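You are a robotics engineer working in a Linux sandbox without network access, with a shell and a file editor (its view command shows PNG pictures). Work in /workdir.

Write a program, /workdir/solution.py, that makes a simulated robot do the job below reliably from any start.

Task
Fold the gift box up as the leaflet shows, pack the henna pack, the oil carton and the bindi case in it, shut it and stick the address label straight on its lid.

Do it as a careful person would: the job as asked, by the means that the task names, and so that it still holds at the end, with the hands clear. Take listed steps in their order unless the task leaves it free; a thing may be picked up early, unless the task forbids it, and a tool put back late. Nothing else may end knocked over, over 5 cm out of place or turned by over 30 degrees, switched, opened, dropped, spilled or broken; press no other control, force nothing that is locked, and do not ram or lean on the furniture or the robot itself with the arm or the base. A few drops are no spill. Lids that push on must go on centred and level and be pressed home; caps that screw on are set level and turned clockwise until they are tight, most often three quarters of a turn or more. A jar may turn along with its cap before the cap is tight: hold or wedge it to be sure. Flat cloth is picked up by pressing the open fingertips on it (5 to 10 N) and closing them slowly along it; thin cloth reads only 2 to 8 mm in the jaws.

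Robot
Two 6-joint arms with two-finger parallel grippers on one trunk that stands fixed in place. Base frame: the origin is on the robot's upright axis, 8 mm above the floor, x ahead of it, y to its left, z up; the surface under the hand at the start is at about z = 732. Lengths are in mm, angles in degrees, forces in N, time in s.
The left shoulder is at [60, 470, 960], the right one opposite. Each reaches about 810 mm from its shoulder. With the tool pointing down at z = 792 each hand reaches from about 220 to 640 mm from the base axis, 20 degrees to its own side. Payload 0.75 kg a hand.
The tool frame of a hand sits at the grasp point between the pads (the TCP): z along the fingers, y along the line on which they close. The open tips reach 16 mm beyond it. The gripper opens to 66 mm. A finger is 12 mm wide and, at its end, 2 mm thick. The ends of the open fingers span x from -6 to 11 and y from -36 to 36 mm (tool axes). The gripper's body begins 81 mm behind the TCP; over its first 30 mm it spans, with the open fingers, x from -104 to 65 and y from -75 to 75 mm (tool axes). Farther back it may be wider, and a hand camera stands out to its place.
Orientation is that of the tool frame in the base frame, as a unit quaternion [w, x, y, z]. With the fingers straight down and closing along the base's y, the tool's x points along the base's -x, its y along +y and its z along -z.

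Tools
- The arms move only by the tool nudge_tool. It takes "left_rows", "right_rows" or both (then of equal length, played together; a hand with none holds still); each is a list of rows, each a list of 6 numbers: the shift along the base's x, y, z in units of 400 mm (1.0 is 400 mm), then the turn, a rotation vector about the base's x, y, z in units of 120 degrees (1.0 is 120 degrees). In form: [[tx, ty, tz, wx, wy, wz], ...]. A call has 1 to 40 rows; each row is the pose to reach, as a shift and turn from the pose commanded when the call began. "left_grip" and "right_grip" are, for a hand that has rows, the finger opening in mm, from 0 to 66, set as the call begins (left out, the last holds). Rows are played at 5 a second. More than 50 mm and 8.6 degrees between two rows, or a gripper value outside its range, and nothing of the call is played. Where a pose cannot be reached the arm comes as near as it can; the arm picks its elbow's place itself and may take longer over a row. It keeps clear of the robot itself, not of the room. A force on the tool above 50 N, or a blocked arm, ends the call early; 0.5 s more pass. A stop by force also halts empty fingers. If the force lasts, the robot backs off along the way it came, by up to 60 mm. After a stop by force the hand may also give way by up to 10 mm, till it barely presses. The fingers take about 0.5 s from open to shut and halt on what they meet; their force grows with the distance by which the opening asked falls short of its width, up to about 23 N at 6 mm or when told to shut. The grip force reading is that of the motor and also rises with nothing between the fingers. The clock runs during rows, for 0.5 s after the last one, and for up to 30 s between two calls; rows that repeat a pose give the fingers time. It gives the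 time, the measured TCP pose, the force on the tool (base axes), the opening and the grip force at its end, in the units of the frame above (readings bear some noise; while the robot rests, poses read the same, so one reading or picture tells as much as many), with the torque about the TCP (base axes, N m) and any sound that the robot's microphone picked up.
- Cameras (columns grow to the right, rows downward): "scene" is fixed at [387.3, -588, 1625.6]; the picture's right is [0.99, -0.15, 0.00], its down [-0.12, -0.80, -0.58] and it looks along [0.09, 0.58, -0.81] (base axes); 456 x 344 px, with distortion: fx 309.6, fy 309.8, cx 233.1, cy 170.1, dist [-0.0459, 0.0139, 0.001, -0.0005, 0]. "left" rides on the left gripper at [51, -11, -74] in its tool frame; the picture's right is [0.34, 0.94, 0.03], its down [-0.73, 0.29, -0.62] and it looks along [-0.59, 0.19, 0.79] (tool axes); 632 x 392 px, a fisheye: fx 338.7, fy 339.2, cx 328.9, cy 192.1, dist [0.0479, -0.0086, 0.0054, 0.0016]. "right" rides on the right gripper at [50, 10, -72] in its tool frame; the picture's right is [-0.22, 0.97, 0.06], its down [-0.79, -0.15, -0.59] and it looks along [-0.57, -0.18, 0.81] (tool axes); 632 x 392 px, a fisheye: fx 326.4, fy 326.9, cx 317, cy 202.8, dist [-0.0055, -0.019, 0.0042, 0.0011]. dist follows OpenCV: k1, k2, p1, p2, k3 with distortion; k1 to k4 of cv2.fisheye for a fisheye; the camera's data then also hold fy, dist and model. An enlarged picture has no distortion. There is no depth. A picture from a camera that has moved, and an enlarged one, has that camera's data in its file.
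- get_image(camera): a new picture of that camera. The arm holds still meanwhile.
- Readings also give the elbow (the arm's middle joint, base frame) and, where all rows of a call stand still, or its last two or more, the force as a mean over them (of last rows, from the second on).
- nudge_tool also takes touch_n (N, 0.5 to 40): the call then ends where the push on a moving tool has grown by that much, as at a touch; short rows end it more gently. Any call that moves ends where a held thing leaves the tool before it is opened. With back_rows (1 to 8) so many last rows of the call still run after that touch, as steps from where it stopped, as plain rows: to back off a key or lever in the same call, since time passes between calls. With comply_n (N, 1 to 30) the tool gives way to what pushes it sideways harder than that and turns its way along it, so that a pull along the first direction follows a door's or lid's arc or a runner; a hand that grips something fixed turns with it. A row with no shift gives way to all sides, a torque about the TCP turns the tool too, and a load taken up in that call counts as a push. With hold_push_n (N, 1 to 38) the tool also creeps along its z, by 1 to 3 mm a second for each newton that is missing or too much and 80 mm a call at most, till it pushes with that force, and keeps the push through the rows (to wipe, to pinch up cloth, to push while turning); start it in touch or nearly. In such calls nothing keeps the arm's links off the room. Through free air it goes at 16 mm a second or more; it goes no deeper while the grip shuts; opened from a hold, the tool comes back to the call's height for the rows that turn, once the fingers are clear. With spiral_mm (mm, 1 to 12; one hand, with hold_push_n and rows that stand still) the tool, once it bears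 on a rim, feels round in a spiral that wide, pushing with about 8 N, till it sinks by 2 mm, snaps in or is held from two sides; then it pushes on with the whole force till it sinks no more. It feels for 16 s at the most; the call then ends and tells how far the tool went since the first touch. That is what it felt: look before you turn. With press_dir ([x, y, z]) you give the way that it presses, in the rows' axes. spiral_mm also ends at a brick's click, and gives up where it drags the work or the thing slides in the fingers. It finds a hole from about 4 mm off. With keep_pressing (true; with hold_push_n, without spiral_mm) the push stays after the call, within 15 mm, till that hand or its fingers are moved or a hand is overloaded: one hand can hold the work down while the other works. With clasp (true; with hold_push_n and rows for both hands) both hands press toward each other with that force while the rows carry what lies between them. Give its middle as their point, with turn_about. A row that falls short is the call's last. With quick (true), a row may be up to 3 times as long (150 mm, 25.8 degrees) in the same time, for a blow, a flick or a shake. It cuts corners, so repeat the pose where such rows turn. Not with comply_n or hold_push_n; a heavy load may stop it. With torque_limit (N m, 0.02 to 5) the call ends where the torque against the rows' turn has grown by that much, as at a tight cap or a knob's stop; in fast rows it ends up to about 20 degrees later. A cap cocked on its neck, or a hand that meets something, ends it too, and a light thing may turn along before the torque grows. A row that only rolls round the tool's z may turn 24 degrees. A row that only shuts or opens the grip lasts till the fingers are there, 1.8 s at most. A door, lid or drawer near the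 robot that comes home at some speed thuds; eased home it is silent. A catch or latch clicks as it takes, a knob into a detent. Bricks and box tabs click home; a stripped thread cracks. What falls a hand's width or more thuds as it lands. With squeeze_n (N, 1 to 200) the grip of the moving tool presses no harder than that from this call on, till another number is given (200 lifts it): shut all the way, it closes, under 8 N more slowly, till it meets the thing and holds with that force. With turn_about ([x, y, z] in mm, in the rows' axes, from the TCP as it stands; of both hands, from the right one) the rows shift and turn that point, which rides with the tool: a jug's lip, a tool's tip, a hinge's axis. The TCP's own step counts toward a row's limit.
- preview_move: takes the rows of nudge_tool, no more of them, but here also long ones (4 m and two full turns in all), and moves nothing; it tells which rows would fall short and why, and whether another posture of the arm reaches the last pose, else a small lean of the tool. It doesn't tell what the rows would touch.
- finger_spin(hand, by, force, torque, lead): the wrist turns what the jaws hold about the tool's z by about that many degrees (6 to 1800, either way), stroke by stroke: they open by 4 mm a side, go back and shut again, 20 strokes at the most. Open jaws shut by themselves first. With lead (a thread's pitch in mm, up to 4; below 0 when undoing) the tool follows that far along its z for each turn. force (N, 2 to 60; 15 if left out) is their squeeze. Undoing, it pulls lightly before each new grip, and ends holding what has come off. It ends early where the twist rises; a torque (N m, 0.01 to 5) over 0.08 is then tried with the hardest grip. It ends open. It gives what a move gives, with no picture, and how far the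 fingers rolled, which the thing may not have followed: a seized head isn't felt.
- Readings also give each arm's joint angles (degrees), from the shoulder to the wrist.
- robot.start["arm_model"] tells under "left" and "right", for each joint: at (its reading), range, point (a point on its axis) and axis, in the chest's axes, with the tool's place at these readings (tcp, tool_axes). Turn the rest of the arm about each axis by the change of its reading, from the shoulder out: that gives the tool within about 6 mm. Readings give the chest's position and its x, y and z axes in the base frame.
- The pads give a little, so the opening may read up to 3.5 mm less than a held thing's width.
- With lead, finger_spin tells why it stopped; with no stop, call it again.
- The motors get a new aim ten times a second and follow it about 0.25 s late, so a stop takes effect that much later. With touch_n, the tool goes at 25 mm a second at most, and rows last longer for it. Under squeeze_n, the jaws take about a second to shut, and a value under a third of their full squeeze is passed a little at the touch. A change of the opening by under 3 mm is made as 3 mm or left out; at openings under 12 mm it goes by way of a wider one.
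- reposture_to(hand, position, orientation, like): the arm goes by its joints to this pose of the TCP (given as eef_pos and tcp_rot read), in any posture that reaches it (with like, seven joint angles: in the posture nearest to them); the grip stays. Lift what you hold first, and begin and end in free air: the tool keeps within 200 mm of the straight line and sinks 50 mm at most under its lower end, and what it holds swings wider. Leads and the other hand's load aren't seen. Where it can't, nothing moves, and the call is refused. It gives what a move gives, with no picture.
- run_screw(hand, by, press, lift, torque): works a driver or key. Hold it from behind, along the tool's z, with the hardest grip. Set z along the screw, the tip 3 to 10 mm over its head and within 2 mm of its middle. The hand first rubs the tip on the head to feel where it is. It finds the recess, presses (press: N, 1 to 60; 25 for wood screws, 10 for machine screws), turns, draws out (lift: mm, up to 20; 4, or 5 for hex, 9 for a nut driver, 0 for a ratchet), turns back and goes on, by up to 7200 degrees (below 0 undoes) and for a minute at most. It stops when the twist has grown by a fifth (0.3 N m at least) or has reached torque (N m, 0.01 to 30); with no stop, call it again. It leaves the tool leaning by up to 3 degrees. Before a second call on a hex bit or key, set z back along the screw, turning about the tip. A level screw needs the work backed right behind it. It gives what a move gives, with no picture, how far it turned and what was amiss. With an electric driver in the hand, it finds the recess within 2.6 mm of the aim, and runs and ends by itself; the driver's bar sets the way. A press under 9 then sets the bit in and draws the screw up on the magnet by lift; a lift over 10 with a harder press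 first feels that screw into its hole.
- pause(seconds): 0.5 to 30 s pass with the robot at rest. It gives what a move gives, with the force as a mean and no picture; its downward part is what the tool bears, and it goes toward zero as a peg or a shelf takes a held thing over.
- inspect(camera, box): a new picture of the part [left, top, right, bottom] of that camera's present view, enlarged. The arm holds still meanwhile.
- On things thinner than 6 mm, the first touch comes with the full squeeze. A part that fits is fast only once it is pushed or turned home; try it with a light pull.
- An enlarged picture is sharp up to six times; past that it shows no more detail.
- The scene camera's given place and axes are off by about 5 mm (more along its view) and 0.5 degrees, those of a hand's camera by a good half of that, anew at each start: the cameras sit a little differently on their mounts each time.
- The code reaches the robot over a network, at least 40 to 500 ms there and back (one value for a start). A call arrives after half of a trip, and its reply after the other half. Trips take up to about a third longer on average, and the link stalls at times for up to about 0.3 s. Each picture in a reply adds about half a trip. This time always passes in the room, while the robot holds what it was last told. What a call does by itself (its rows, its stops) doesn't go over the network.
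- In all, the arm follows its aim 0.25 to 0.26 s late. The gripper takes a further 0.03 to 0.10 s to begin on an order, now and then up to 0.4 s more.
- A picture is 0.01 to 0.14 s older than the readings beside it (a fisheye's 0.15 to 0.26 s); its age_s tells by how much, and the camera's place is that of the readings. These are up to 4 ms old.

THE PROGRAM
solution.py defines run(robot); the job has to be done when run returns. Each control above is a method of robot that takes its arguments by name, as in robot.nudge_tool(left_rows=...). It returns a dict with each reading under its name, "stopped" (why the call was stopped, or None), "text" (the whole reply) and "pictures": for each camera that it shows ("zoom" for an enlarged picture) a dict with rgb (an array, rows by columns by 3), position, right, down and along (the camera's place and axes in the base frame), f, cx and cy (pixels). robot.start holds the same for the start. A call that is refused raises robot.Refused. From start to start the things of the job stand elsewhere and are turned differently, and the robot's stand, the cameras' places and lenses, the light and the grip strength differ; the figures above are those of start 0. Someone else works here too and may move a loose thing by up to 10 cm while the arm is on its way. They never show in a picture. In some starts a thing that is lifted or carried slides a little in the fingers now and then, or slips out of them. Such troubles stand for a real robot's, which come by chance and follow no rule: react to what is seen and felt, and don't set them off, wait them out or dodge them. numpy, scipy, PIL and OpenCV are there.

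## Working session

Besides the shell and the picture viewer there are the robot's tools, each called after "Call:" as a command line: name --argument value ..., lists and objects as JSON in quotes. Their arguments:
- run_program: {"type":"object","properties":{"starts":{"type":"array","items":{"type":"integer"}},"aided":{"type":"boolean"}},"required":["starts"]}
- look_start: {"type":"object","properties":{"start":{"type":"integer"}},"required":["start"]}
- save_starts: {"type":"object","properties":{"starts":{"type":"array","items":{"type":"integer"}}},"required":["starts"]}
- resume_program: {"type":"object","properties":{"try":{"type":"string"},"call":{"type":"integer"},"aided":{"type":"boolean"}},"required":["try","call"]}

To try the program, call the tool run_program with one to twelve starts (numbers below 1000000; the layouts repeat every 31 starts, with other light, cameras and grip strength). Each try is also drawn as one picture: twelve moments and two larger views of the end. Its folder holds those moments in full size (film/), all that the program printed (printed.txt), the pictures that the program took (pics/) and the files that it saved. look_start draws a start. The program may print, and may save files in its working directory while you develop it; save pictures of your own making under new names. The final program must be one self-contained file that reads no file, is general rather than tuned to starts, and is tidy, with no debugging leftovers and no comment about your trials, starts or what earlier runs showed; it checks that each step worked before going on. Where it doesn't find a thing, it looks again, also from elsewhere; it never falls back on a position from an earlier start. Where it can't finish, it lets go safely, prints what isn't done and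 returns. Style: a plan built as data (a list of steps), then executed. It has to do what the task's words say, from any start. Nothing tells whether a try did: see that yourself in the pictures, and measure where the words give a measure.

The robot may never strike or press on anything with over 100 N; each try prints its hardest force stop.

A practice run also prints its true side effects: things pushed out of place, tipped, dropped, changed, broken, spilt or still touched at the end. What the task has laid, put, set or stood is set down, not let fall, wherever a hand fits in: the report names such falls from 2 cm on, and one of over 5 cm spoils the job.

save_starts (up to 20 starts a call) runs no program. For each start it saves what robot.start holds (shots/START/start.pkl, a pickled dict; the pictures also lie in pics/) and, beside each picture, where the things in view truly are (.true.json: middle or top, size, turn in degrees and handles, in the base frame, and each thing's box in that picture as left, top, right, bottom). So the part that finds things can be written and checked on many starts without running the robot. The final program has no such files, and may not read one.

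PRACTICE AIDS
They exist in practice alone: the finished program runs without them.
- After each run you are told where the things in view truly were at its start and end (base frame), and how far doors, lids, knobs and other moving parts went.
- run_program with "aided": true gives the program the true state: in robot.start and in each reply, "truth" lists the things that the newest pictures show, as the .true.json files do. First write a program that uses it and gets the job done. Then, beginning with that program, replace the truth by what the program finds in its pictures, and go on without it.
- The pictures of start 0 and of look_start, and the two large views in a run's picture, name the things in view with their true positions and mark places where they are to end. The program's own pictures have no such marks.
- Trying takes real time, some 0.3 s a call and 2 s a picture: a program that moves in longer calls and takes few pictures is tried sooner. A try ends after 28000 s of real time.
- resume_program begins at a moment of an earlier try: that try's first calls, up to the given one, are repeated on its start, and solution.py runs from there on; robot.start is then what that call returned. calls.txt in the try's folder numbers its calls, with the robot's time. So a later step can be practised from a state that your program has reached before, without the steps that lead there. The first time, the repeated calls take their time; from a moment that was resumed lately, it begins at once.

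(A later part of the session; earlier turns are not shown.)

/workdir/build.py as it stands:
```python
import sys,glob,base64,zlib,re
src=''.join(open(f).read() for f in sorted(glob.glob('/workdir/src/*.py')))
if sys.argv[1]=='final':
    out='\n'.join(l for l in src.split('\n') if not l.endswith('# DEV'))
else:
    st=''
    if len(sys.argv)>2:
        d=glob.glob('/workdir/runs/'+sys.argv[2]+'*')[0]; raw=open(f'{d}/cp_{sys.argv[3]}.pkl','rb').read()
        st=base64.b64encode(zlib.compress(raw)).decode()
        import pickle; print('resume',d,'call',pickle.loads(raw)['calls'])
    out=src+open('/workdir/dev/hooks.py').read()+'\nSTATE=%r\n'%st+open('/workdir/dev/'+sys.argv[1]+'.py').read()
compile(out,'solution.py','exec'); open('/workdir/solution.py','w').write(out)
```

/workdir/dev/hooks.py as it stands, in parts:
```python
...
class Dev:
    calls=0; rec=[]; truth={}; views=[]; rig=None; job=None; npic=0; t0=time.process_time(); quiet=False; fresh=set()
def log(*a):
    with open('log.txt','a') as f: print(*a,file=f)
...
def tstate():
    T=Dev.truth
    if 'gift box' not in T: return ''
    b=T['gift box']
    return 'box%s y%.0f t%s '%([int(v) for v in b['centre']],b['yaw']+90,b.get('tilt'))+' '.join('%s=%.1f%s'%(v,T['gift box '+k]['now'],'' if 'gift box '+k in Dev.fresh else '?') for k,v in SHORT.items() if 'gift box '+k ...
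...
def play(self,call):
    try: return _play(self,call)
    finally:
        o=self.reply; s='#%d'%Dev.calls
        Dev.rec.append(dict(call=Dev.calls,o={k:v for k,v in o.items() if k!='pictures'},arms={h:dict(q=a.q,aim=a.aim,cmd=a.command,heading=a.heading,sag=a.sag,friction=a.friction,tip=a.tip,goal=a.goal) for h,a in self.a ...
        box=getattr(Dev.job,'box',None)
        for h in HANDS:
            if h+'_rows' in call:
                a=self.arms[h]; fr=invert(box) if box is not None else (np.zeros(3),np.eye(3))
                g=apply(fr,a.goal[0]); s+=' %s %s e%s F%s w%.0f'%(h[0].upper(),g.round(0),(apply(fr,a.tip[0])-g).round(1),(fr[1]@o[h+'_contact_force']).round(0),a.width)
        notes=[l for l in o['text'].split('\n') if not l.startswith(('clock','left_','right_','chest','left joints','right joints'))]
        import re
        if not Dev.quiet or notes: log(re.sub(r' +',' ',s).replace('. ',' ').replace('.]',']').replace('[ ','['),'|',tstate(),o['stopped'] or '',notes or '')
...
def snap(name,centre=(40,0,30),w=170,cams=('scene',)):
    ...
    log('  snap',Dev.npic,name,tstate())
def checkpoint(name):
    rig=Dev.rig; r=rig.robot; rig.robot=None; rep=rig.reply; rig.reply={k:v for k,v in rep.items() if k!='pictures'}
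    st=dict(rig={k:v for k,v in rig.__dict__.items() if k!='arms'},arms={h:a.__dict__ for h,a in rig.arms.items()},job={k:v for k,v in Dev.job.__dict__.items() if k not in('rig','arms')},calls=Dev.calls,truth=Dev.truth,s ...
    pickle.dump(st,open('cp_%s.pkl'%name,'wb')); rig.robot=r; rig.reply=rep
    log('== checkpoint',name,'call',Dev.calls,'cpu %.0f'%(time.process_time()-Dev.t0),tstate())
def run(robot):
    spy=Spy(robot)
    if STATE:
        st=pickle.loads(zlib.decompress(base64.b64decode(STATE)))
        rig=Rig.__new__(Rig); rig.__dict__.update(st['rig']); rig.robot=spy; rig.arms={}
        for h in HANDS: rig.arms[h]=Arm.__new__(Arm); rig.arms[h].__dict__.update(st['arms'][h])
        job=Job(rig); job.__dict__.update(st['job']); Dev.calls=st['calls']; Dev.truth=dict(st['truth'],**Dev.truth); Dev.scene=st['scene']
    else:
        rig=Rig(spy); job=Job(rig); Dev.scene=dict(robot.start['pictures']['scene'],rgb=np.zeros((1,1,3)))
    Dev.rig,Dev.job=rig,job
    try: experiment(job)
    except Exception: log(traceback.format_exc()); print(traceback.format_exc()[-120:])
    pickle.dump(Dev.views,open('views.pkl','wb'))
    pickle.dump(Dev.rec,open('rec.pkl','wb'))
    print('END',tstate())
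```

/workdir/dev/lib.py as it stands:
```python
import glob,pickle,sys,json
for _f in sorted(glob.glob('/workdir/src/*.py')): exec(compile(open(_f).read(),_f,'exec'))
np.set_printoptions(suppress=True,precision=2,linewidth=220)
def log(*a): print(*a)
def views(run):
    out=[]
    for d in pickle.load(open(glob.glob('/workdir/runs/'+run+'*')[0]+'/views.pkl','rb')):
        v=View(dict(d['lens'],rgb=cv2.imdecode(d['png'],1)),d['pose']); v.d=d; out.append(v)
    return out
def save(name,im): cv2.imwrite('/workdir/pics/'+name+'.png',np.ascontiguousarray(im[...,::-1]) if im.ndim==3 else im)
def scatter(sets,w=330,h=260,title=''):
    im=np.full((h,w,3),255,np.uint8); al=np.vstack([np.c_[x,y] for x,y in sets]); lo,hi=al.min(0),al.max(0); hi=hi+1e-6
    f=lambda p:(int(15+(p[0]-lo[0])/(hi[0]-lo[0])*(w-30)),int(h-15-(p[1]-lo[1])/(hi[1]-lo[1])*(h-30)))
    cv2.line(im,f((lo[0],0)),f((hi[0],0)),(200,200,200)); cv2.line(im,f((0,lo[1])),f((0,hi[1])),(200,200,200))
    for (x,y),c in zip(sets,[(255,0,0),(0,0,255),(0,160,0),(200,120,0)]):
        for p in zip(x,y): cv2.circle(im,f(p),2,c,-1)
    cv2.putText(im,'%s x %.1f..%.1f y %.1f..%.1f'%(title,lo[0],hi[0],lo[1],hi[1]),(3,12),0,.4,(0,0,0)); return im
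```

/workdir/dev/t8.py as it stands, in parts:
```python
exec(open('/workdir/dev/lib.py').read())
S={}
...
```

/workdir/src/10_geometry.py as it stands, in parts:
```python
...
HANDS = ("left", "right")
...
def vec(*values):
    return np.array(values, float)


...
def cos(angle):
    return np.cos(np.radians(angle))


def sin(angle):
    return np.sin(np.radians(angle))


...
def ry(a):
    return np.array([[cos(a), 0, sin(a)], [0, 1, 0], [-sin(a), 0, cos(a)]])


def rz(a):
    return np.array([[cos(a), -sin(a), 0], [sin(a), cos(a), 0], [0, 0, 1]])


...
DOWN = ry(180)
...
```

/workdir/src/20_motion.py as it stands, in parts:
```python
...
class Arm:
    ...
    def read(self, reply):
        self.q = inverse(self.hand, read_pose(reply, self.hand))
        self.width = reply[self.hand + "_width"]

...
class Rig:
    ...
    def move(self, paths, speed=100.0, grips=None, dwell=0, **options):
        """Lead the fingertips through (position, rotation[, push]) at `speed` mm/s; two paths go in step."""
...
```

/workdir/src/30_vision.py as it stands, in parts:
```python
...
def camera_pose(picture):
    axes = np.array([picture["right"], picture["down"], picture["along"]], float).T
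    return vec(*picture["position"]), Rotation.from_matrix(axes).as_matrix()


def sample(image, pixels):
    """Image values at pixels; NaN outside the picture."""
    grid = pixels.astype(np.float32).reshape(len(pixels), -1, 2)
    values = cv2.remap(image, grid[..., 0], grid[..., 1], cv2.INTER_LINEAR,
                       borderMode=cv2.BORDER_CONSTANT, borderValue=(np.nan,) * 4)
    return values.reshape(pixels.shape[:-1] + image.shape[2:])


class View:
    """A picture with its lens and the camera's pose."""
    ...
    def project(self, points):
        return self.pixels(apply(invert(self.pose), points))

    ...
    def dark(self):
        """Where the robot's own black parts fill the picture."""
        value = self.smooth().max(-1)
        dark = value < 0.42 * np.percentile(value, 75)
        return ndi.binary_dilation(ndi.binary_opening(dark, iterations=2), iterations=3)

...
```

```bash
cd /workdir && python3 - <<'E'
p='/workdir/dev/hooks.py'; s=open(p).read()
a=s.index('def checkpoint'); b=s.index('def run(')
s=s[:a]+'''def freeze():
    rig=Dev.rig
    return pickle.dumps(dict(rig={k:({a:b for a,b in v.items() if a not in('pictures','truth')} if k=='reply' else v) for k,v in rig.__dict__.items() if k not in('arms','robot')},arms={h:a.__dict__ for h,a in rig.arms.items()},job={k:v for k,v in Dev.job.__dict__.items() if k not in('rig','arms')},calls=Dev.calls,truth=Dev.truth,scene=Dev.scene))
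def checkpoint(name):
    Dev.states[name]=freeze()
    log('== checkpoint',name,'call',Dev.calls,'t %.0f cpu %.0f'%(Dev.rig.reply['clock'],time.process_time()-Dev.t0),tstate())
'''+s[b:]
s=s.replace("calls=0; rec=[]","states={}; calls=0; rec=[]")
s=s.replace("        box=getattr(Dev.job,'box',None)\n        for h","        Dev.states[str(Dev.calls)]=freeze()\n        box=getattr(Dev.job,'box',None)\n        for h")
s=s.replace("    pickle.dump(Dev.rec,","    pickle.dump(Dev.states,open('states.pkl','wb'))\n    pickle.dump(Dev.rec,")
open(p,'w').write(s)
p='/workdir/build.py'; s=open(p).read()
s=s.replace("raw=open(f'{d}/cp_{sys.argv[3]}.pkl','rb').read()","import pickle; raw=pickle.load(open(f'{d}/states.pkl','rb'))[sys.argv[3]]")
open(p,'w').write(s)
import pickle
cal=open('/workdir/runs/006_start1/cp_cal.pkl','rb').read()
pickle.dump({'cal':cal},open('/workdir/runs/006_start1/states.pkl','wb'))
st=pickle.loads(cal); x=[x for x in pickle.load(open('/workdir/runs/015_start1/rec.pkl','rb')) if x['call']==66][0]
import numpy as np
for h,a in x['arms'].items(): st['arms'][h].update(q=a['q'],aim=a['aim'],command=a['cmd'],heading=a['heading'])
st['arms']['left']['push']=np.array([0,0,-20.]); st['calls']=66
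pickle.dump({'66':pickle.dumps(st)},open('/workdir/runs/015_start1/states.pkl','wb'))
E
cat > dev/e4.py <<'E'
def experiment(job):
    rig=job.rig
    RL=rz(-90)@ry(-45)@DOWN
    def Lp(z,F=(0,0,0),y=60): return [(vec(42,y,3+z)-RL@vec(10,0,0),RL,vec(*F))]
    def R(x,z,tilt,F=(0,0,0),half=33):
        RR=ry(-tilt)@rz(90)@ry(-15)@DOWN
        f=RR@vec(0,half,0)
        return [(vec(x,-30,z)-f,RR,vec(*F))]
    job.move(60,left=[((10,29,30),RL)]+Lp(10)+Lp(0)+Lp(0,(0,0,-28)))
    def tq(a): return 0.2*min(a,8+.42*a,45)
    job.move(60,right=R(-110,8,15,half=0),grips={'right':0})
    def A(a,on=1,r=45): 
        t=on*tq(a)*52/r
        return R(-51.6-r*cos(a)-3.5*sin(a),1.5+r*sin(a)-3.5*cos(a),max(0,15-a/8),(t*sin(a),0,t*cos(a)),0)
    job.move(30,right=A(10,0))
    for a in (90,120,150,170):
        job.move(40,right=sum([A(b,min(1,(b-10)/(a-10))) for b in range(20,a+1,10)],[]))
        if a==150: snap('c',(0,0,20),cams=['left','right'])
        job.move(60,right=sum([A(b,max(0,1-(a-b)/30)) for b in range(a-10,19,-10)],[]))
        rig.robot.pause(seconds=10); log('paused',tstate())
    snap('d',(0,0,20),cams=['left','right'])
E
python3 build.py e4 015 66
```

```text
resume /workdir/runs/015_start1 call 66
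```

Call:
resume_program --try "015_start1" --call 66 --aided true

```text
start 1: the program ran to its end; ended at 192 s after 19 calls; force stops 0; side effects: bk box is still touched; bk box front is still touched; bk box back is still touched; picture: runs/017_start1/film.png
truly, at the start (base frame, mm): gift box middle [384.0, 35.0, 745.0], turned -93.0 degrees; henna pack middle [612.0, 349.0, 759.0], turned 135.0 degrees; gift box inside top [388.0, 34.0, 746.0], turned -93.0 degrees; oil carton middle [575.0, 295.0, 761.0], turned 101.0 degrees; bindi case middle [511.0, 272.0, 759.0], turned 57.0 degrees; address label middle [411.0, -401.0, 818.0], turned -70.0 degrees; gift box left inner wall middle [394.0, 208.0, 745.0], turned to -0.0 degrees (shut 90.0, open 0.0); gift box left wall top middle [392.0, 179.0, 745.0], turned to -0.0 degrees (shut 90.0, open 0.0); gift box left outer wall middle [390.0, 149.0, 745.0], turned to -0.0 degrees (shut 90.0, open 0.0); gift box left front ear middle [313.0, 146.0, 745.0], turned to -0.0 degrees (shut 90.0, open 0.0); gift box right front ear middle [301.0, -68.0, 745.0], turned to -0.0 degrees (shut 90.0, open 0.0); gift box left back ear middle [466.0, 137.0, 745.0], turned to 0.0 degrees (shut 90.0, open 0.0); gift box right outer wall middle [377.0, -80.0, 745.0], turned to -0.0 degrees (shut 90.0, open 0.0); gift box right wall top middle [376.0, -110.0, 745.0], turned to -0.0 degrees (shut 90.0, open 0.0); gift box front wall middle [306.0, 39.0, 745.0], turned to 0.0 degrees (shut 90.0, open 0.0); gift box right inner wall middle [374.0, -139.0, 745.0], turned to -0.0 degrees (shut 90.0, open 0.0)
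truly, at the end (base frame, mm): gift box middle [386.0, 33.0, 745.0], turned -92.0 degrees; henna pack middle [612.0, 349.0, 759.0], turned 135.0 degrees; gift box inside top [390.0, 33.0, 746.0], turned -92.0 degrees; oil carton middle [575.0, 295.0, 761.0], turned 101.0 degrees; bindi case middle [511.0, 272.0, 759.0], turned 57.0 degrees; address label middle [411.0, -401.0, 818.0], turned -70.0 degrees; gift box front wall middle [309.0, 36.0, 752.0], turned to 15.6 degrees (shut 90.0, open 0.0); gift box left back ear middle [466.0, 138.0, 745.0], turned to 1.4 degrees (shut 90.0, open 0.0); gift box left outer wall middle [390.0, 148.0, 745.0], turned to 0.0 degrees (shut 90.0, open 0.0); gift box back wall middle [464.0, 30.0, 745.0], turned to -0.0 degrees (shut 90.0, open 0.0); gift box right front ear middle [306.0, -71.0, 751.0], turned to -1.4 degrees (shut 90.0, open 0.0); gift box left wall top middle [391.0, 178.0, 745.0], turned to 0.0 degrees (shut 90.0, open 0.0); gift box left inner wall middle [392.0, 207.0, 745.0], turned to -0.0 degrees (shut 90.0, open 0.0); gift box left lid wing middle [544.0, 124.0, 745.0], turned to 1.4 degrees (shut 90.0, open 0.0); gift box left front ear middle [314.0, 143.0, 751.0], turned to -1.4 degrees (shut 90.0, open 0.0); gift box lid middle [540.0, 28.0, 745.0], turned to 0.1 degrees (shut 90.0, open 0.0)
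truly, parts that move: gift box left inner wall turns from 90 (shut) to 0 (open) degrees: -0 at the start, -0 to -0 on the way, -0 at the end; gift box left wall top turns from 90 (shut) to 0 (open) degrees: -0 at the start, -0 to -0 on the way, 0 at the end; gift box left outer wall turns from 90 (shut) to 0 (open) degrees: -0 at the start, -0 to 1.3 on the way, 0 at the end; gift box left front ear turns from 90 (shut) to 0 (open) degrees: -0 at the start, -14.2 to -0 on the way, -1.4 at the end; gift box right front ear turns from 90 (shut) to 0 (open) degrees: -0 at the start, -10.9 to -0 on the way, -1.4 at the end; gift box left back ear turns from 90 (shut) to 0 (open) degrees: 0 at the start, 0 to 1.4 on the way, 1.4 at the end; gift box right outer wall turns from 90 (shut) to 0 (open) degrees: -0 at the start, -0 to 0.2 on the way, 0 at the end; gift box right wall top turns from 90 (shut) to 0 (open) degrees: -0 at the start, -0 to -0 on the way, -0 at the end
END box[386, 33, 745] y-2 t0 F=15.7 Lfe=-1.4 Lbe=1.4 Lw=1.4 Rfe=-1.4
```

```bash
cd /workdir && COLS=2 W=600 ./L
```

```text
runs/017_start1
08:53
#67 L [42 53 10] e[-0.4 1.9 0.3] F[4 -1 29] w66 | box[384, 34, 745] y-3 t0 F=19.1  
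#68 R [-110 -30 8] e[32.8 0.2 19.7] F[10 5 8] w8 | box[384, 34, 745] y-3 t0 F=48.8  
#69 R [-97 -30 6] e[19.7 0.7 22.2] F[-3 -18 24] w8 | box[384, 34, 745] y-3 t0 F=49.5  
#70 R [-55 -30 46] e[3.4 -0.9 -2.2] F[-10 -4 -4] w2 | box[386, 33, 748] y-2 t2 F=84.6 B=1.5 Lbe=1.2 Lo=1.3 Lw=1.1  
#71 R [-95 -30 14] e[29.6 -1.5 22.4] F[3 -10 26] w4 | box[385, 34, 745] y-2 t0 F=66.4 Lbe=1.2 Lo=1.0 Lw=1.1  
paused box[385, 34, 745] y-2 t0 F=64.9 Lbe=1.2 Lo=1.0 Lw=1.1
#73 R [-32 -30 42] e[-10.6 -2.2 -3 ] F[-16 -13 11] w3 | box[386, 33, 745] y-2 t0 F=98.1 Lbe=1.4 Lo=1.0 Lw=1.4  
#74 R [-95 -30 14] e[31.5 -2.5 23 ] F[3 -13 26] w4 | box[386, 33, 745] y-2 t0 F=67.4 Lbe=1.4 Lo=1.0 Lw=1.4  
paused box[386, 33, 745] y-2 t0 F=66.3 Lbe=1.4 Lo=1.0 Lw=1.4
#76 R [-14 -30 27] e[-9.8 -1.8 6.9] F[-17 -17 25] w9 | box[386, 33, 745] y-2 t0 F=123.4 Lbe=1.4 Lw=1.4  
  snap 2 c box[386, 33, 745] y-2 t0 F=123.5 Lbe=1.4 Lw=1.4
#79 R [-95 -30 14] e[31.3 -2.5 24.2] F[2 -13 28] w3 | box[386, 33, 745] y-2 t0 F=68.3 Lbe=1.4 Lw=1.4  
paused box[386, 33, 745] y-2 t0 F=67.1 Lbe=1.4 Lw=1.4
#81 R [-8 -30 13] e[-5.7 -0.8 14.4] F[-15 -24 34] w13 | box[385, 33, 745] y-2 t0 F=141.4 Lfe=-14.2 Lbe=1.4 Lw=1.4 Rfe=-10.9  
#82 R [-95 -30 14] e[-0.1 -2.6 3.8] F[-4 -6 10] w8 | box[386, 33, 745] y-2 t0 F=18.7 Lfe=-1.7 Lbe=1.4 Lw=1.4 Rfe=-1.7  
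paused box[386, 33, 745] y-2 t0 F=15.7 Lfe=-1.4 Lbe=1.4 Lw=1.4 Rfe=-1.4
  snap 4 d box[386, 33, 745] y-2 t0 F=15.7 Lfe=-1.4 Lbe=1.4 Lw=1.4 Rfe=-1.4
```

```bash
cd /workdir && sed -i "s/    job.move(60,right=R(-110,8,15,half=0),grips={'right':0})/    job.move(60,right=R(-110,40,15));job.move(60,right=R(-110,40,15,half=0)+R(-110,8,15,half=0),grips={'right':0})/" dev/e4.py && python3 build.py e4 015 66
```

```text
resume /workdir/runs/015_start1 call 66
```

Call:
resume_program --try "015_start1" --call 66 --aided true

```text
start 1: the program ran to its end; ended at 121 s after 3 calls; force stops 0; side effects: bk box is still touched; bk box back is still touched; picture: runs/018_start1/film.png
truly, at the start (base frame, mm): gift box middle [384.0, 35.0, 745.0], turned -93.0 degrees; henna pack middle [612.0, 349.0, 759.0], turned 135.0 degrees; gift box inside top [388.0, 34.0, 746.0], turned -93.0 degrees; oil carton middle [575.0, 295.0, 761.0], turned 101.0 degrees; bindi case middle [511.0, 272.0, 759.0], turned 57.0 degrees; address label middle [411.0, -401.0, 818.0], turned -70.0 degrees; gift box left inner wall middle [394.0, 208.0, 745.0], turned to -0.0 degrees (shut 90.0, open 0.0); gift box left wall top middle [392.0, 179.0, 745.0], turned to -0.0 degrees (shut 90.0, open 0.0); gift box left outer wall middle [390.0, 149.0, 745.0], turned to -0.0 degrees (shut 90.0, open 0.0); gift box left front ear middle [313.0, 146.0, 745.0], turned to -0.0 degrees (shut 90.0, open 0.0); gift box right front ear middle [301.0, -68.0, 745.0], turned to -0.0 degrees (shut 90.0, open 0.0); gift box left back ear middle [466.0, 137.0, 745.0], turned to 0.0 degrees (shut 90.0, open 0.0); gift box right outer wall middle [377.0, -80.0, 745.0], turned to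 -0.0 degrees (shut 90.0, open 0.0); gift box right wall top middle [376.0, -110.0, 745.0], turned to -0.0 degrees (shut 90.0, open 0.0); gift box front wall middle [306.0, 39.0, 745.0], turned to 0.0 degrees (shut 90.0, open 0.0); gift box right inner wall middle [374.0, -139.0, 745.0], turned to -0.0 degrees (shut 90.0, open 0.0)
truly, at the end (base frame, mm): gift box middle [384.0, 34.0, 745.0], turned -93.0 degrees; henna pack middle [612.0, 349.0, 759.0], turned 135.0 degrees; gift box inside top [388.0, 34.0, 746.0], turned -93.0 degrees; oil carton middle [575.0, 295.0, 761.0], turned 101.0 degrees; bindi case middle [511.0, 272.0, 759.0], turned 57.0 degrees; address label middle [411.0, -401.0, 818.0], turned -70.0 degrees; gift box left back ear middle [466.0, 137.0, 745.0], turned to 0.0 degrees (shut 90.0, open 0.0); gift box front wall middle [308.0, 39.0, 753.0], turned to 19.1 degrees (shut 90.0, open 0.0); gift box left outer wall middle [390.0, 149.0, 745.0], turned to 0.0 degrees (shut 90.0, open 0.0); gift box back wall middle [462.0, 30.0, 745.0], turned to -0.0 degrees (shut 90.0, open 0.0); gift box right front ear middle [303.0, -68.0, 753.0], turned to -0.0 degrees (shut 90.0, open 0.0); gift box left inner wall middle [394.0, 208.0, 745.0], turned to -0.0 degrees (shut 90.0, open 0.0); gift box left lid wing middle [544.0, 122.0, 745.0], turned to 0.0 degrees (shut 90.0, open 0.0); gift box left front ear middle [315.0, 146.0, 753.0], turned to -0.0 degrees (shut 90.0, open 0.0); gift box lid middle [538.0, 26.0, 745.0], turned to 0.0 degrees (shut 90.0, open 0.0); gift box right outer wall middle [378.0, -80.0, 745.0], turned to -0.0 degrees (shut 90.0, open 0.0)
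truly, parts that move: gift box left inner wall turns from 90 (shut) to 0 (open) degrees: -0 at the start, -0 to -0 on the way, -0 at the end; gift box left wall top turns from 90 (shut) to 0 (open) degrees: -0 at the start, -0 to -0 on the way, -0 at the end; gift box left outer wall turns from 90 (shut) to 0 (open) degrees: -0 at the start, -0 to -0 on the way, 0 at the end; gift box left front ear turns from 90 (shut) to 0 (open) degrees: -0 at the start, -0 to -0 on the way, -0 at the end; gift box right front ear turns from 90 (shut) to 0 (open) degrees: -0 at the start, -0 to -0 on the way, -0 at the end; gift box left back ear turns from 90 (shut) to 0 (open) degrees: 0 at the start, 0 to 0 on the way, 0 at the end; gift box right outer wall turns from 90 (shut) to 0 (open) degrees: -0 at the start, -0 to -0 on the way, -0 at the end; gift box right wall top turns from 90 (shut) to 0 (open) degrees: -0 at the start, -0 to -0 on the way, -0 at the end
^^
  File "solution.py", line 278, in play
    raise Failed("a move ended early")
<run_path>.Failed: a move ended early

END box[384, 34, 745] y-3 t0 F=19.1
```

```bash
cd /workdir && COLS=2 W=600 ./L
```

```text
runs/018_start1
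08:54
#67 L [42 53 10] e[-0.4 1.9 0.3] F[4 -1 29] w66 | box[384, 34, 745] y-3 t0 F=19.1  
#68 R [-78 -30 49] e[1.4 0.2 -0.5] F[2 7 -2] w66 | box[384, 34, 745] y-3 t0 F=19.1  
#69 R [-110 -30 8] e[1.2 -0.4 18.2] F[1 1 2] w0 | box[384, 34, 745] y-3 t0 F=19.1  ["right hand out of reach, approached as far as the arm can: row 5 (row 5: the arm would meet the robot's body; short by 8.0 mm and 0.0 degrees)"]
Traceback (most recent call last):
<run_path>.Failed: a move ended early
```

View /workdir/pics/m.png

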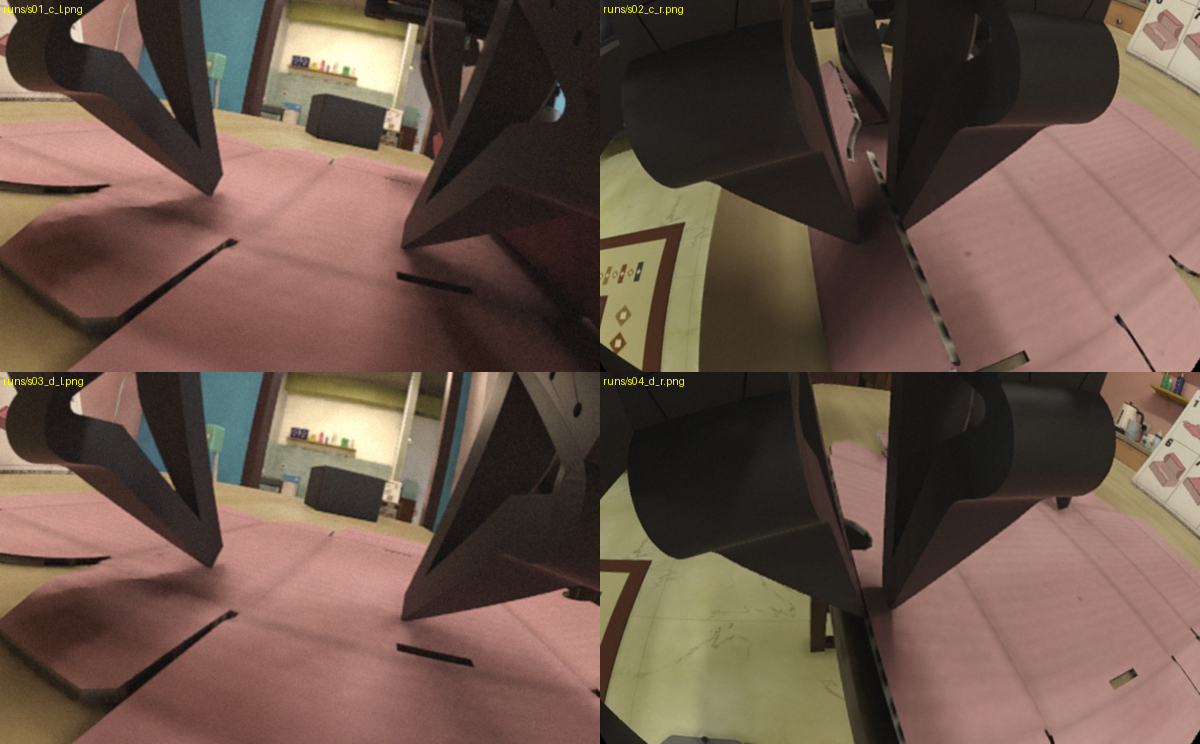

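```bash
cd /workdir && cat > dev/e4.py <<'E'
def experiment(job):
    rig=job.rig
    RL=rz(-90)@ry(-45)@DOWN
    def Lp(z,F=(0,0,0),y=60): return [(vec(48,y,3+z)-RL@vec(10,0,0),RL,vec(*F))]
    def R(x,z,tilt,F=(0,0,0),half=33):
        RR=ry(-tilt)@rz(90)@ry(-15)@DOWN
        f=RR@vec(0,half,0)
        return [(vec(x,-30,z)-f,RR,vec(*F))]
    job.move(60,left=[((10,29,30),RL)]+Lp(10)+Lp(0)+Lp(0,(0,0,-28)))
    def tq(a): return 0.2*min(a,8+.42*a,45)
    def A(a,on=1,r=45,half=0): 
        t=on*tq(a)*52/r
        return R(-51.6-r*cos(a)-3.5*sin(a),1.5+r*sin(a)-3.5*cos(a),max(0,15-a/8),(t*sin(a),0,t*cos(a)),half)
    job.move(40,right=sum([A(b,min(1,(b-10)/50),half=33) for b in range(10,81,10)],[]))
    job.move(60,right=A(30,0,half=33)+R(-100,60,10))
    job.move(60,right=R(-100,60,10,half=0)+A(30,0),grips={'right':0})
    for a in (90,110,130,150,170):
        job.move(40,right=sum([A(b,min(1,(b-30)/(a-30))) for b in range(40,a+1,10)],[]))
        if a==170: snap('c',(0,0,20),cams=['left','right'])
        job.move(60,right=sum([A(b,max(0,1-(a-b)/30)) for b in range(a-10,29,-10)],[]))
        rig.robot.pause(seconds=10); log('paused',tstate())
    snap('d',(0,0,20),cams=['left','right'])
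    rig.robot.pause(seconds=30); log('paused',tstate())
E
python3 build.py e4 015 66
```

```text
resume /workdir/runs/015_start1 call 66
```

Call:
resume_program --try "015_start1" --call 66 --aided true

```text
start 1: the program ran to its end; ended at 241 s after 24 calls; force stops 0; side effects: bk box is still touched; bk box back is still touched; picture: runs/019_start1/film.png
truly, at the start (base frame, mm): gift box middle [384.0, 35.0, 745.0], turned -93.0 degrees; henna pack middle [612.0, 349.0, 759.0], turned 135.0 degrees; gift box inside top [388.0, 34.0, 746.0], turned -93.0 degrees; oil carton middle [575.0, 295.0, 761.0], turned 101.0 degrees; bindi case middle [511.0, 272.0, 759.0], turned 57.0 degrees; address label middle [411.0, -401.0, 818.0], turned -70.0 degrees; gift box left inner wall middle [394.0, 208.0, 745.0], turned to -0.0 degrees (shut 90.0, open 0.0); gift box left wall top middle [392.0, 179.0, 745.0], turned to -0.0 degrees (shut 90.0, open 0.0); gift box left outer wall middle [390.0, 149.0, 745.0], turned to -0.0 degrees (shut 90.0, open 0.0); gift box left front ear middle [313.0, 146.0, 745.0], turned to -0.0 degrees (shut 90.0, open 0.0); gift box right front ear middle [301.0, -68.0, 745.0], turned to -0.0 degrees (shut 90.0, open 0.0); gift box left back ear middle [466.0, 137.0, 745.0], turned to 0.0 degrees (shut 90.0, open 0.0); gift box right outer wall middle [377.0, -80.0, 745.0], turned to -0.0 degrees (shut 90.0, open 0.0); gift box right wall top middle [376.0, -110.0, 745.0], turned to -0.0 degrees (shut 90.0, open 0.0); gift box front wall middle [306.0, 39.0, 745.0], turned to 0.0 degrees (shut 90.0, open 0.0); gift box right inner wall middle [374.0, -139.0, 745.0], turned to -0.0 degrees (shut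 90.0, open 0.0)
truly, at the end (base frame, mm): gift box middle [384.0, 34.0, 745.0], turned -93.0 degrees; henna pack middle [612.0, 349.0, 759.0], turned 135.0 degrees; gift box inside top [388.0, 34.0, 746.0], turned -93.0 degrees; oil carton middle [575.0, 295.0, 761.0], turned 101.0 degrees; bindi case middle [511.0, 272.0, 759.0], turned 57.0 degrees; address label middle [411.0, -401.0, 818.0], turned -70.0 degrees; gift box left back ear middle [467.0, 137.0, 745.0], turned to 0.1 degrees (shut 90.0, open 0.0); gift box front wall middle [332.0, 37.0, 771.0], turned to 87.9 degrees (shut 90.0, open 0.0); gift box left outer wall middle [390.0, 149.0, 745.0], turned to 0.0 degrees (shut 90.0, open 0.0); gift box right front ear middle [313.0, -64.0, 769.0], turned to -39.0 degrees (shut 90.0, open 0.0); gift box back wall middle [462.0, 30.0, 745.0], turned to -0.0 degrees (shut 90.0, open 0.0); gift box left wall top middle [392.0, 179.0, 745.0], turned to -0.0 degrees (shut 90.0, open 0.0); gift box left lid wing middle [544.0, 122.0, 745.0], turned to 0.1 degrees (shut 90.0, open 0.0); gift box left inner wall middle [394.0, 208.0, 745.0], turned to -0.0 degrees (shut 90.0, open 0.0); gift box left front ear middle [323.0, 140.0, 769.0], turned to -39.0 degrees (shut 90.0, open 0.0); gift box lid middle [539.0, 26.0, 745.0], turned to 0.0 degrees (shut 90.0, open 0.0)
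truly, parts that move: gift box left inner wall turns from 90 (shut) to 0 (open) degrees: -0 at the start, -0 to -0 on the way, -0 at the end; gift box left wall top turns from 90 (shut) to 0 (open) degrees: -0 at the start, -0 to -0 on the way, -0 at the end; gift box left outer wall turns from 90 (shut) to 0 (open) degrees: -0 at the start, -0 to -0 on the way, 0 at the end; gift box left front ear turns from 90 (shut) to 0 (open) degrees: -0 at the start, -78.9 to -0 on the way, -39 at the end; gift box right front ear turns from 90 (shut) to 0 (open) degrees: -0 at the start, -78.9 to -0 on the way, -39 at the end; gift box left back ear turns from 90 (shut) to 0 (open) degrees: 0 at the start, 0 to 0.1 on the way, 0.1 at the end; gift box right outer wall turns from 90 (shut) to 0 (open) degrees: -0 at the start, -0 to -0 on the way, 0 at the end; gift box right wall top turns from 90 (shut) to 0 (open) degrees: -0 at the start, -0 to -0 on the way, -0 at the end
END box[384, 34, 745] y-3 t0 F=87.9 Lfe=-39.0 Rfe=-39.0
```

```bash
cd /workdir && COLS=2 W=600 ./L
```

```text
runs/019_start1
08:58
#67 L [48 53 10] e[-0.2 2.1 0.3] F[0 -2 27] w66 | box[384, 34, 745] y-3 t0 F=19.1  
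#68 R [-30 -30 48] e[10.9 -2.2 2.4] F[-8 -4 -2] w66 | box[384, 34, 745] y-3 t0 F=91.3  
#69 R [-68 -30 66] e[0.2 0.6 0.3] F[-1 -1 -3] w66 | box[384, 34, 745] y-3 t0 F=45.5  
#70 R [-92 -30 21] e[-5.5 0.3 0.5] F[-4 -2 6] w0 | box[384, 34, 745] y-3 t0 F=38.4  
#71 R [-55 -30 46] e[15.9 -3.1 3.5] F[-7 -4 1] w0 | box[384, 34, 745] y-3 t0 F=108.0  
#72 R [-92 -30 21] e[-6.3 2.6 0.9] F[-2 -0 4] w0 | box[384, 34, 745] y-3 t0 F=35.9  
paused box[384, 34, 745] y-3 t0 F=34.9
#74 R [-39 -30 45] e[14.4 -5.7 -0.7] F[-7 -4 2] w0 | box[384, 34, 745] y-3 t0 F=125.4  
#75 R [-92 -30 21] e[0.1 0.7 -0.9] F[0 2 2] w0 | box[384, 34, 745] y-3 t0 F=63.3  
paused box[384, 34, 745] y-3 t0 F=63.3
#77 R [-25 -30 38] e[5.9 -3.6 -1.4] F[-9 -5 6] w0 | box[384, 34, 745] y-3 t0 F=136.1 Lfe=-2.1 Rfe=-2.1  
#78 R [-92 -30 21] e[0.3 0.6 -0.2] F[0 1 1] w0 | box[384, 34, 745] y-3 t0 F=70.0 Lfe=-1.0 Rfe=-1.0  
paused box[384, 34, 745] y-3 t0 F=70.0 Lfe=-1.0 Rfe=-1.0
#80 R [-14 -30 27] e[-1.1 -2.3 4.1] F[-11 -12 19] w0 | box[384, 34, 745] y-3 t0 F=144.0 Lfe=-17.0 Rfe=-17.0  
#81 R [-92 -30 21] e[0.1 0.2 -0.2] F[1 1 3] w0 | box[384, 34, 745] y-3 t0 F=76.9 Lfe=-10.1 Rfe=-10.1  
paused box[384, 34, 745] y-3 t0 F=76.9 Lfe=-10.1 Rfe=-10.1
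#83 R [-8 -30 13] e[-3.5 -3.1 11.8] F[-13 -20 29] w0 | box[384, 34, 745] y-3 t0 F=153.8 Lfe=-48.2 Rfe=-48.2  
  snap 2 c box[384, 34, 745] y-3 t0 F=161.4 Lfe=-78.9 Rfe=-78.9
#86 R [-92 -30 21] e[0.8 0.2 -0.1] F[2 1 2] w0 | box[384, 34, 745] y-3 t0 F=87.9 Lfe=-39.0 Rfe=-39.0  
paused box[384, 34, 745] y-3 t0 F=87.9 Lfe=-39.0 Rfe=-39.0
  snap 4 d box[384, 34, 745] y-3 t0 F=87.9 Lfe=-39.0 Rfe=-39.0
paused box[384, 34, 745] y-3 t0 F=87.9 Lfe=-39.0 Rfe=-39.0
```

```bash
cd /workdir && cat > dev/e4.py <<'E'
def experiment(job):
    rig=job.rig
    def R(x,z,tilt,F=(0,0,0),half=33):
        RR=ry(-tilt)@rz(90)@ry(-15)@DOWN
        f=RR@vec(0,half,0)
        return [(vec(x,-30,z)-f,RR,vec(*F))]
    def A(a,on=1,r=45,half=0): 
        t=on*4
        return R(-51.6-r*cos(a)-3.5*sin(a),1.5+r*sin(a)-3.5*cos(a),max(0,15-a/8),(t*sin(a),0,t*cos(a)),half)
    for a,t in ((130,0),(130,0),(130,0),(130,3),(130,10),(130,30),(130,60)):
        job.move(60,right=sum([A(b,min(1,(b-50)/(a-50))) for b in range(50,a+1,10)],[]))
        while t>0: rig.robot.pause(seconds=min(t,30)); t-=30; log('held',tstate(),time.time()%1000)
        job.move(60,right=sum([A(b,max(0,1-(a-b)/30)) for b in range(a-10,49,-10)],[]))
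    rig.robot.pause(seconds=30); log('paused',tstate())
E
python3 build.py e4 019 75
```

```text
resume /workdir/runs/019_start1 call 75
```

Call:
resume_program --try "019_start1" --call 75 --aided true

```text
start 1: the program ran to its end; ended at 319 s after 20 calls; force stops 0; side effects: bk box is still touched; bk box back is still touched; picture: runs/020_start1/film.png
truly, at the start (base frame, mm): gift box middle [384.0, 35.0, 745.0], turned -93.0 degrees; henna pack middle [612.0, 349.0, 759.0], turned 135.0 degrees; gift box inside top [388.0, 34.0, 746.0], turned -93.0 degrees; oil carton middle [575.0, 295.0, 761.0], turned 101.0 degrees; bindi case middle [511.0, 272.0, 759.0], turned 57.0 degrees; address label middle [411.0, -401.0, 818.0], turned -70.0 degrees; gift box left inner wall middle [394.0, 208.0, 745.0], turned to -0.0 degrees (shut 90.0, open 0.0); gift box left wall top middle [392.0, 179.0, 745.0], turned to -0.0 degrees (shut 90.0, open 0.0); gift box left outer wall middle [390.0, 149.0, 745.0], turned to -0.0 degrees (shut 90.0, open 0.0); gift box left front ear middle [313.0, 146.0, 745.0], turned to -0.0 degrees (shut 90.0, open 0.0); gift box right front ear middle [301.0, -68.0, 745.0], turned to -0.0 degrees (shut 90.0, open 0.0); gift box left back ear middle [466.0, 137.0, 745.0], turned to 0.0 degrees (shut 90.0, open 0.0); gift box right outer wall middle [377.0, -80.0, 745.0], turned to -0.0 degrees (shut 90.0, open 0.0); gift box right wall top middle [376.0, -110.0, 745.0], turned to -0.0 degrees (shut 90.0, open 0.0); gift box front wall middle [306.0, 39.0, 745.0], turned to 0.0 degrees (shut 90.0, open 0.0); gift box right inner wall middle [374.0, -139.0, 745.0], turned to -0.0 degrees (shut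 90.0, open 0.0)
truly, at the end (base frame, mm): gift box middle [384.0, 34.0, 745.0], turned -93.0 degrees; henna pack middle [612.0, 349.0, 759.0], turned 135.0 degrees; gift box inside top [388.0, 34.0, 746.0], turned -93.0 degrees; oil carton middle [575.0, 295.0, 761.0], turned 101.0 degrees; bindi case middle [511.0, 272.0, 759.0], turned 57.0 degrees; address label middle [411.0, -401.0, 818.0], turned -70.0 degrees; gift box front wall middle [327.0, 37.0, 770.0], turned to 76.9 degrees (shut 90.0, open 0.0); gift box left back ear middle [467.0, 137.0, 745.0], turned to 0.1 degrees (shut 90.0, open 0.0); gift box left outer wall middle [390.0, 149.0, 745.0], turned to 0.0 degrees (shut 90.0, open 0.0); gift box back wall middle [463.0, 30.0, 745.0], turned to -0.0 degrees (shut 90.0, open 0.0); gift box right front ear middle [322.0, -70.0, 769.0], turned to 0.0 degrees (shut 90.0, open 0.0); gift box left front ear middle [333.0, 144.0, 769.0], turned to 0.0 degrees (shut 90.0, open 0.0); gift box left lid wing middle [544.0, 122.0, 745.0], turned to 0.1 degrees (shut 90.0, open 0.0); gift box left inner wall middle [393.0, 208.0, 745.0], turned to -0.0 degrees (shut 90.0, open 0.0); gift box lid middle [539.0, 26.0, 745.0], turned to 0.0 degrees (shut 90.0, open 0.0); gift box right outer wall middle [378.0, -81.0, 745.0], turned to -0.0 degrees (shut 90.0, open 0.0)
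truly, parts that move: gift box left inner wall turns from 90 (shut) to 0 (open) degrees: -0 at the start, -0 to -0 on the way, -0 at the end; gift box left wall top turns from 90 (shut) to 0 (open) degrees: -0 at the start, -0 to -0 on the way, -0 at the end; gift box left outer wall turns from 90 (shut) to 0 (open) degrees: -0 at the start, -0 to -0 on the way, 0 at the end; gift box left front ear turns from 90 (shut) to 0 (open) degrees: -0 at the start, -0 to -0 on the way, 0 at the end; gift box right front ear turns from 90 (shut) to 0 (open) degrees: -0 at the start, -0 to -0 on the way, 0 at the end; gift box left back ear turns from 90 (shut) to 0 (open) degrees: 0 at the start, 0 to 0.1 on the way, 0.1 at the end; gift box right outer wall turns from 90 (shut) to 0 (open) degrees: -0 at the start, -0 to -0 on the way, -0 at the end; gift box right wall top turns from 90 (shut) to 0 (open) degrees: -0 at the start, -0 to -0 on the way, -0 at the end
END box[384, 34, 745] y-3 t0 F=76.9
```

```bash
cd /workdir && COLS=2 W=600 ./L
```

```text
runs/020_start1
09:04
#76 R [-25 -30 38] e[-1.5 1 -0.4] F[-6 -6 3] w0 | box[384, 34, 745] y-3 t0 F=128.5  
#77 R [-83 -30 34] e[-0.2 0.6 -0.1] F[3 6 -2] w0 | box[384, 34, 745] y-3 t0 F=67.4  
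#78 R [-25 -30 38] e[-1.8 1.3 -1.1] F[-8 -6 3] w0 | box[384, 34, 745] y-3 t0 F=129.0  
#79 R [-83 -30 34] e[-0.4 0.2 -0.8] F[3 6 -2] w0 | box[384, 34, 745] y-3 t0 F=70.0  
#80 R [-25 -30 38] e[-1.3 0.8 -0.4] F[-7 -6 4] w0 | box[384, 34, 745] y-3 t0 F=128.6  
#81 R [-83 -30 34] e[0.4 0.9 0.1] F[3 7 -2] w0 | box[384, 34, 745] y-3 t0 F=71.8  
#82 R [-25 -30 38] e[-2.4 0.4 -1.3] F[-6 -6 3] w0 | box[384, 34, 745] y-3 t0 F=128.4  
held box[384, 34, 745] y-3 t0 F=128.4 218.70607924461365
#84 R [-83 -30 34] e[0.2 -0.1 -0.7] F[2 7 -2] w0 | box[384, 34, 745] y-3 t0 F=75.0  
#85 R [-25 -30 38] e[-1.2 0.9 -1 ] F[-5 -5 3] w0 | box[384, 34, 745] y-3 t0 F=129.3  
held box[384, 34, 745] y-3 t0 F=129.6 242.8869879245758
#87 R [-83 -30 34] e[-0.3 1.4 1.1] F[3 5 -2] w0 | box[384, 34, 745] y-3 t0 F=76.9  
#88 R [-25 -30 38] e[-1.3 0.9 -0.6] F[-6 -3 3] w0 | box[384, 34, 745] y-3 t0 F=128.9  
held box[384, 34, 745] y-3 t0 F=129.6 294.96914434432983
#90 R [-83 -30 34] e[-0.1 0.5 -0.3] F[3 6 -3] w0 | box[384, 34, 745] y-3 t0 F=76.9  
#91 R [-25 -30 38] e[-0.9 1.2 -0.5] F[-6 -5 3] w0 | box[384, 34, 745] y-3 t0 F=129.1  
held box[384, 34, 745] y-3 t0 F=129.2 353.4536876678467
held box[384, 34, 745] y-3 t0 F=129.3 399.8424434661865
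#94 R [-83 -30 34] e[0 0.2 0.2] F[3 6 -2] w0 | box[384, 34, 745] y-3 t0 F=76.9  
paused box[384, 34, 745] y-3 t0 F=76.9
```

```bash
cd /workdir
cat > dev/t9.py <<'E'
exec(open('/workdir/dev/lib.py').read())
ims=[]
for n in range(20):
    T={}
    for f in glob.glob(f'/workdir/shots/{n}/pics/*.true.json'):
        for t in json.load(open(f))['things']: T[t['name']]=t
    st=pickle.load(open(f'/workdir/shots/{n}/start.pkl','rb'))
    b=T.get('gift box'); z=b['centre'][2] if b else 740
    xs,ys=np.meshgrid(np.arange(900,100,-3.),np.arange(600,-600,-3.),indexing='ij'); P=np.stack([xs,ys,xs*0+z],-1)
    v=View(st['pictures']['scene'],camera_pose(st['pictures']['scene']))
    im=np.nan_to_num(sample(v.rgb.astype(np.float32),v.project(P)))
    for c in HANDS:
        w=View(st['pictures'][c],camera_pose(st['pictures'][c])); f=w.rgb.astype(np.float32); f[w.dark()]=np.nan
        s=sample(f,w.project(P)); m=np.isfinite(s[...,0])&(im.max(-1)<70); im[m]=s[m]
    im=im.astype(np.uint8).copy(); px=lambda x,y:(int((600-y)/3),int((900-x)/3))
    cv2.line(im,px(250,600),px(250,-600),(0,255,255)); cv2.drawMarker(im,px(400,0),(0,0,255))
    cv2.putText(im,'%d %s %s'%(n,b and [int(v) for v in b['centre'][:2]],b and b['yaw']+90),(3,14),0,.5,(255,255,0),1); ims.append(im)
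save('m',np.vstack([np.hstack(ims[i:i+4]) for i in range(0,20,4)]))
E
python3 dev/t9.py
```

```text
(no output)
```

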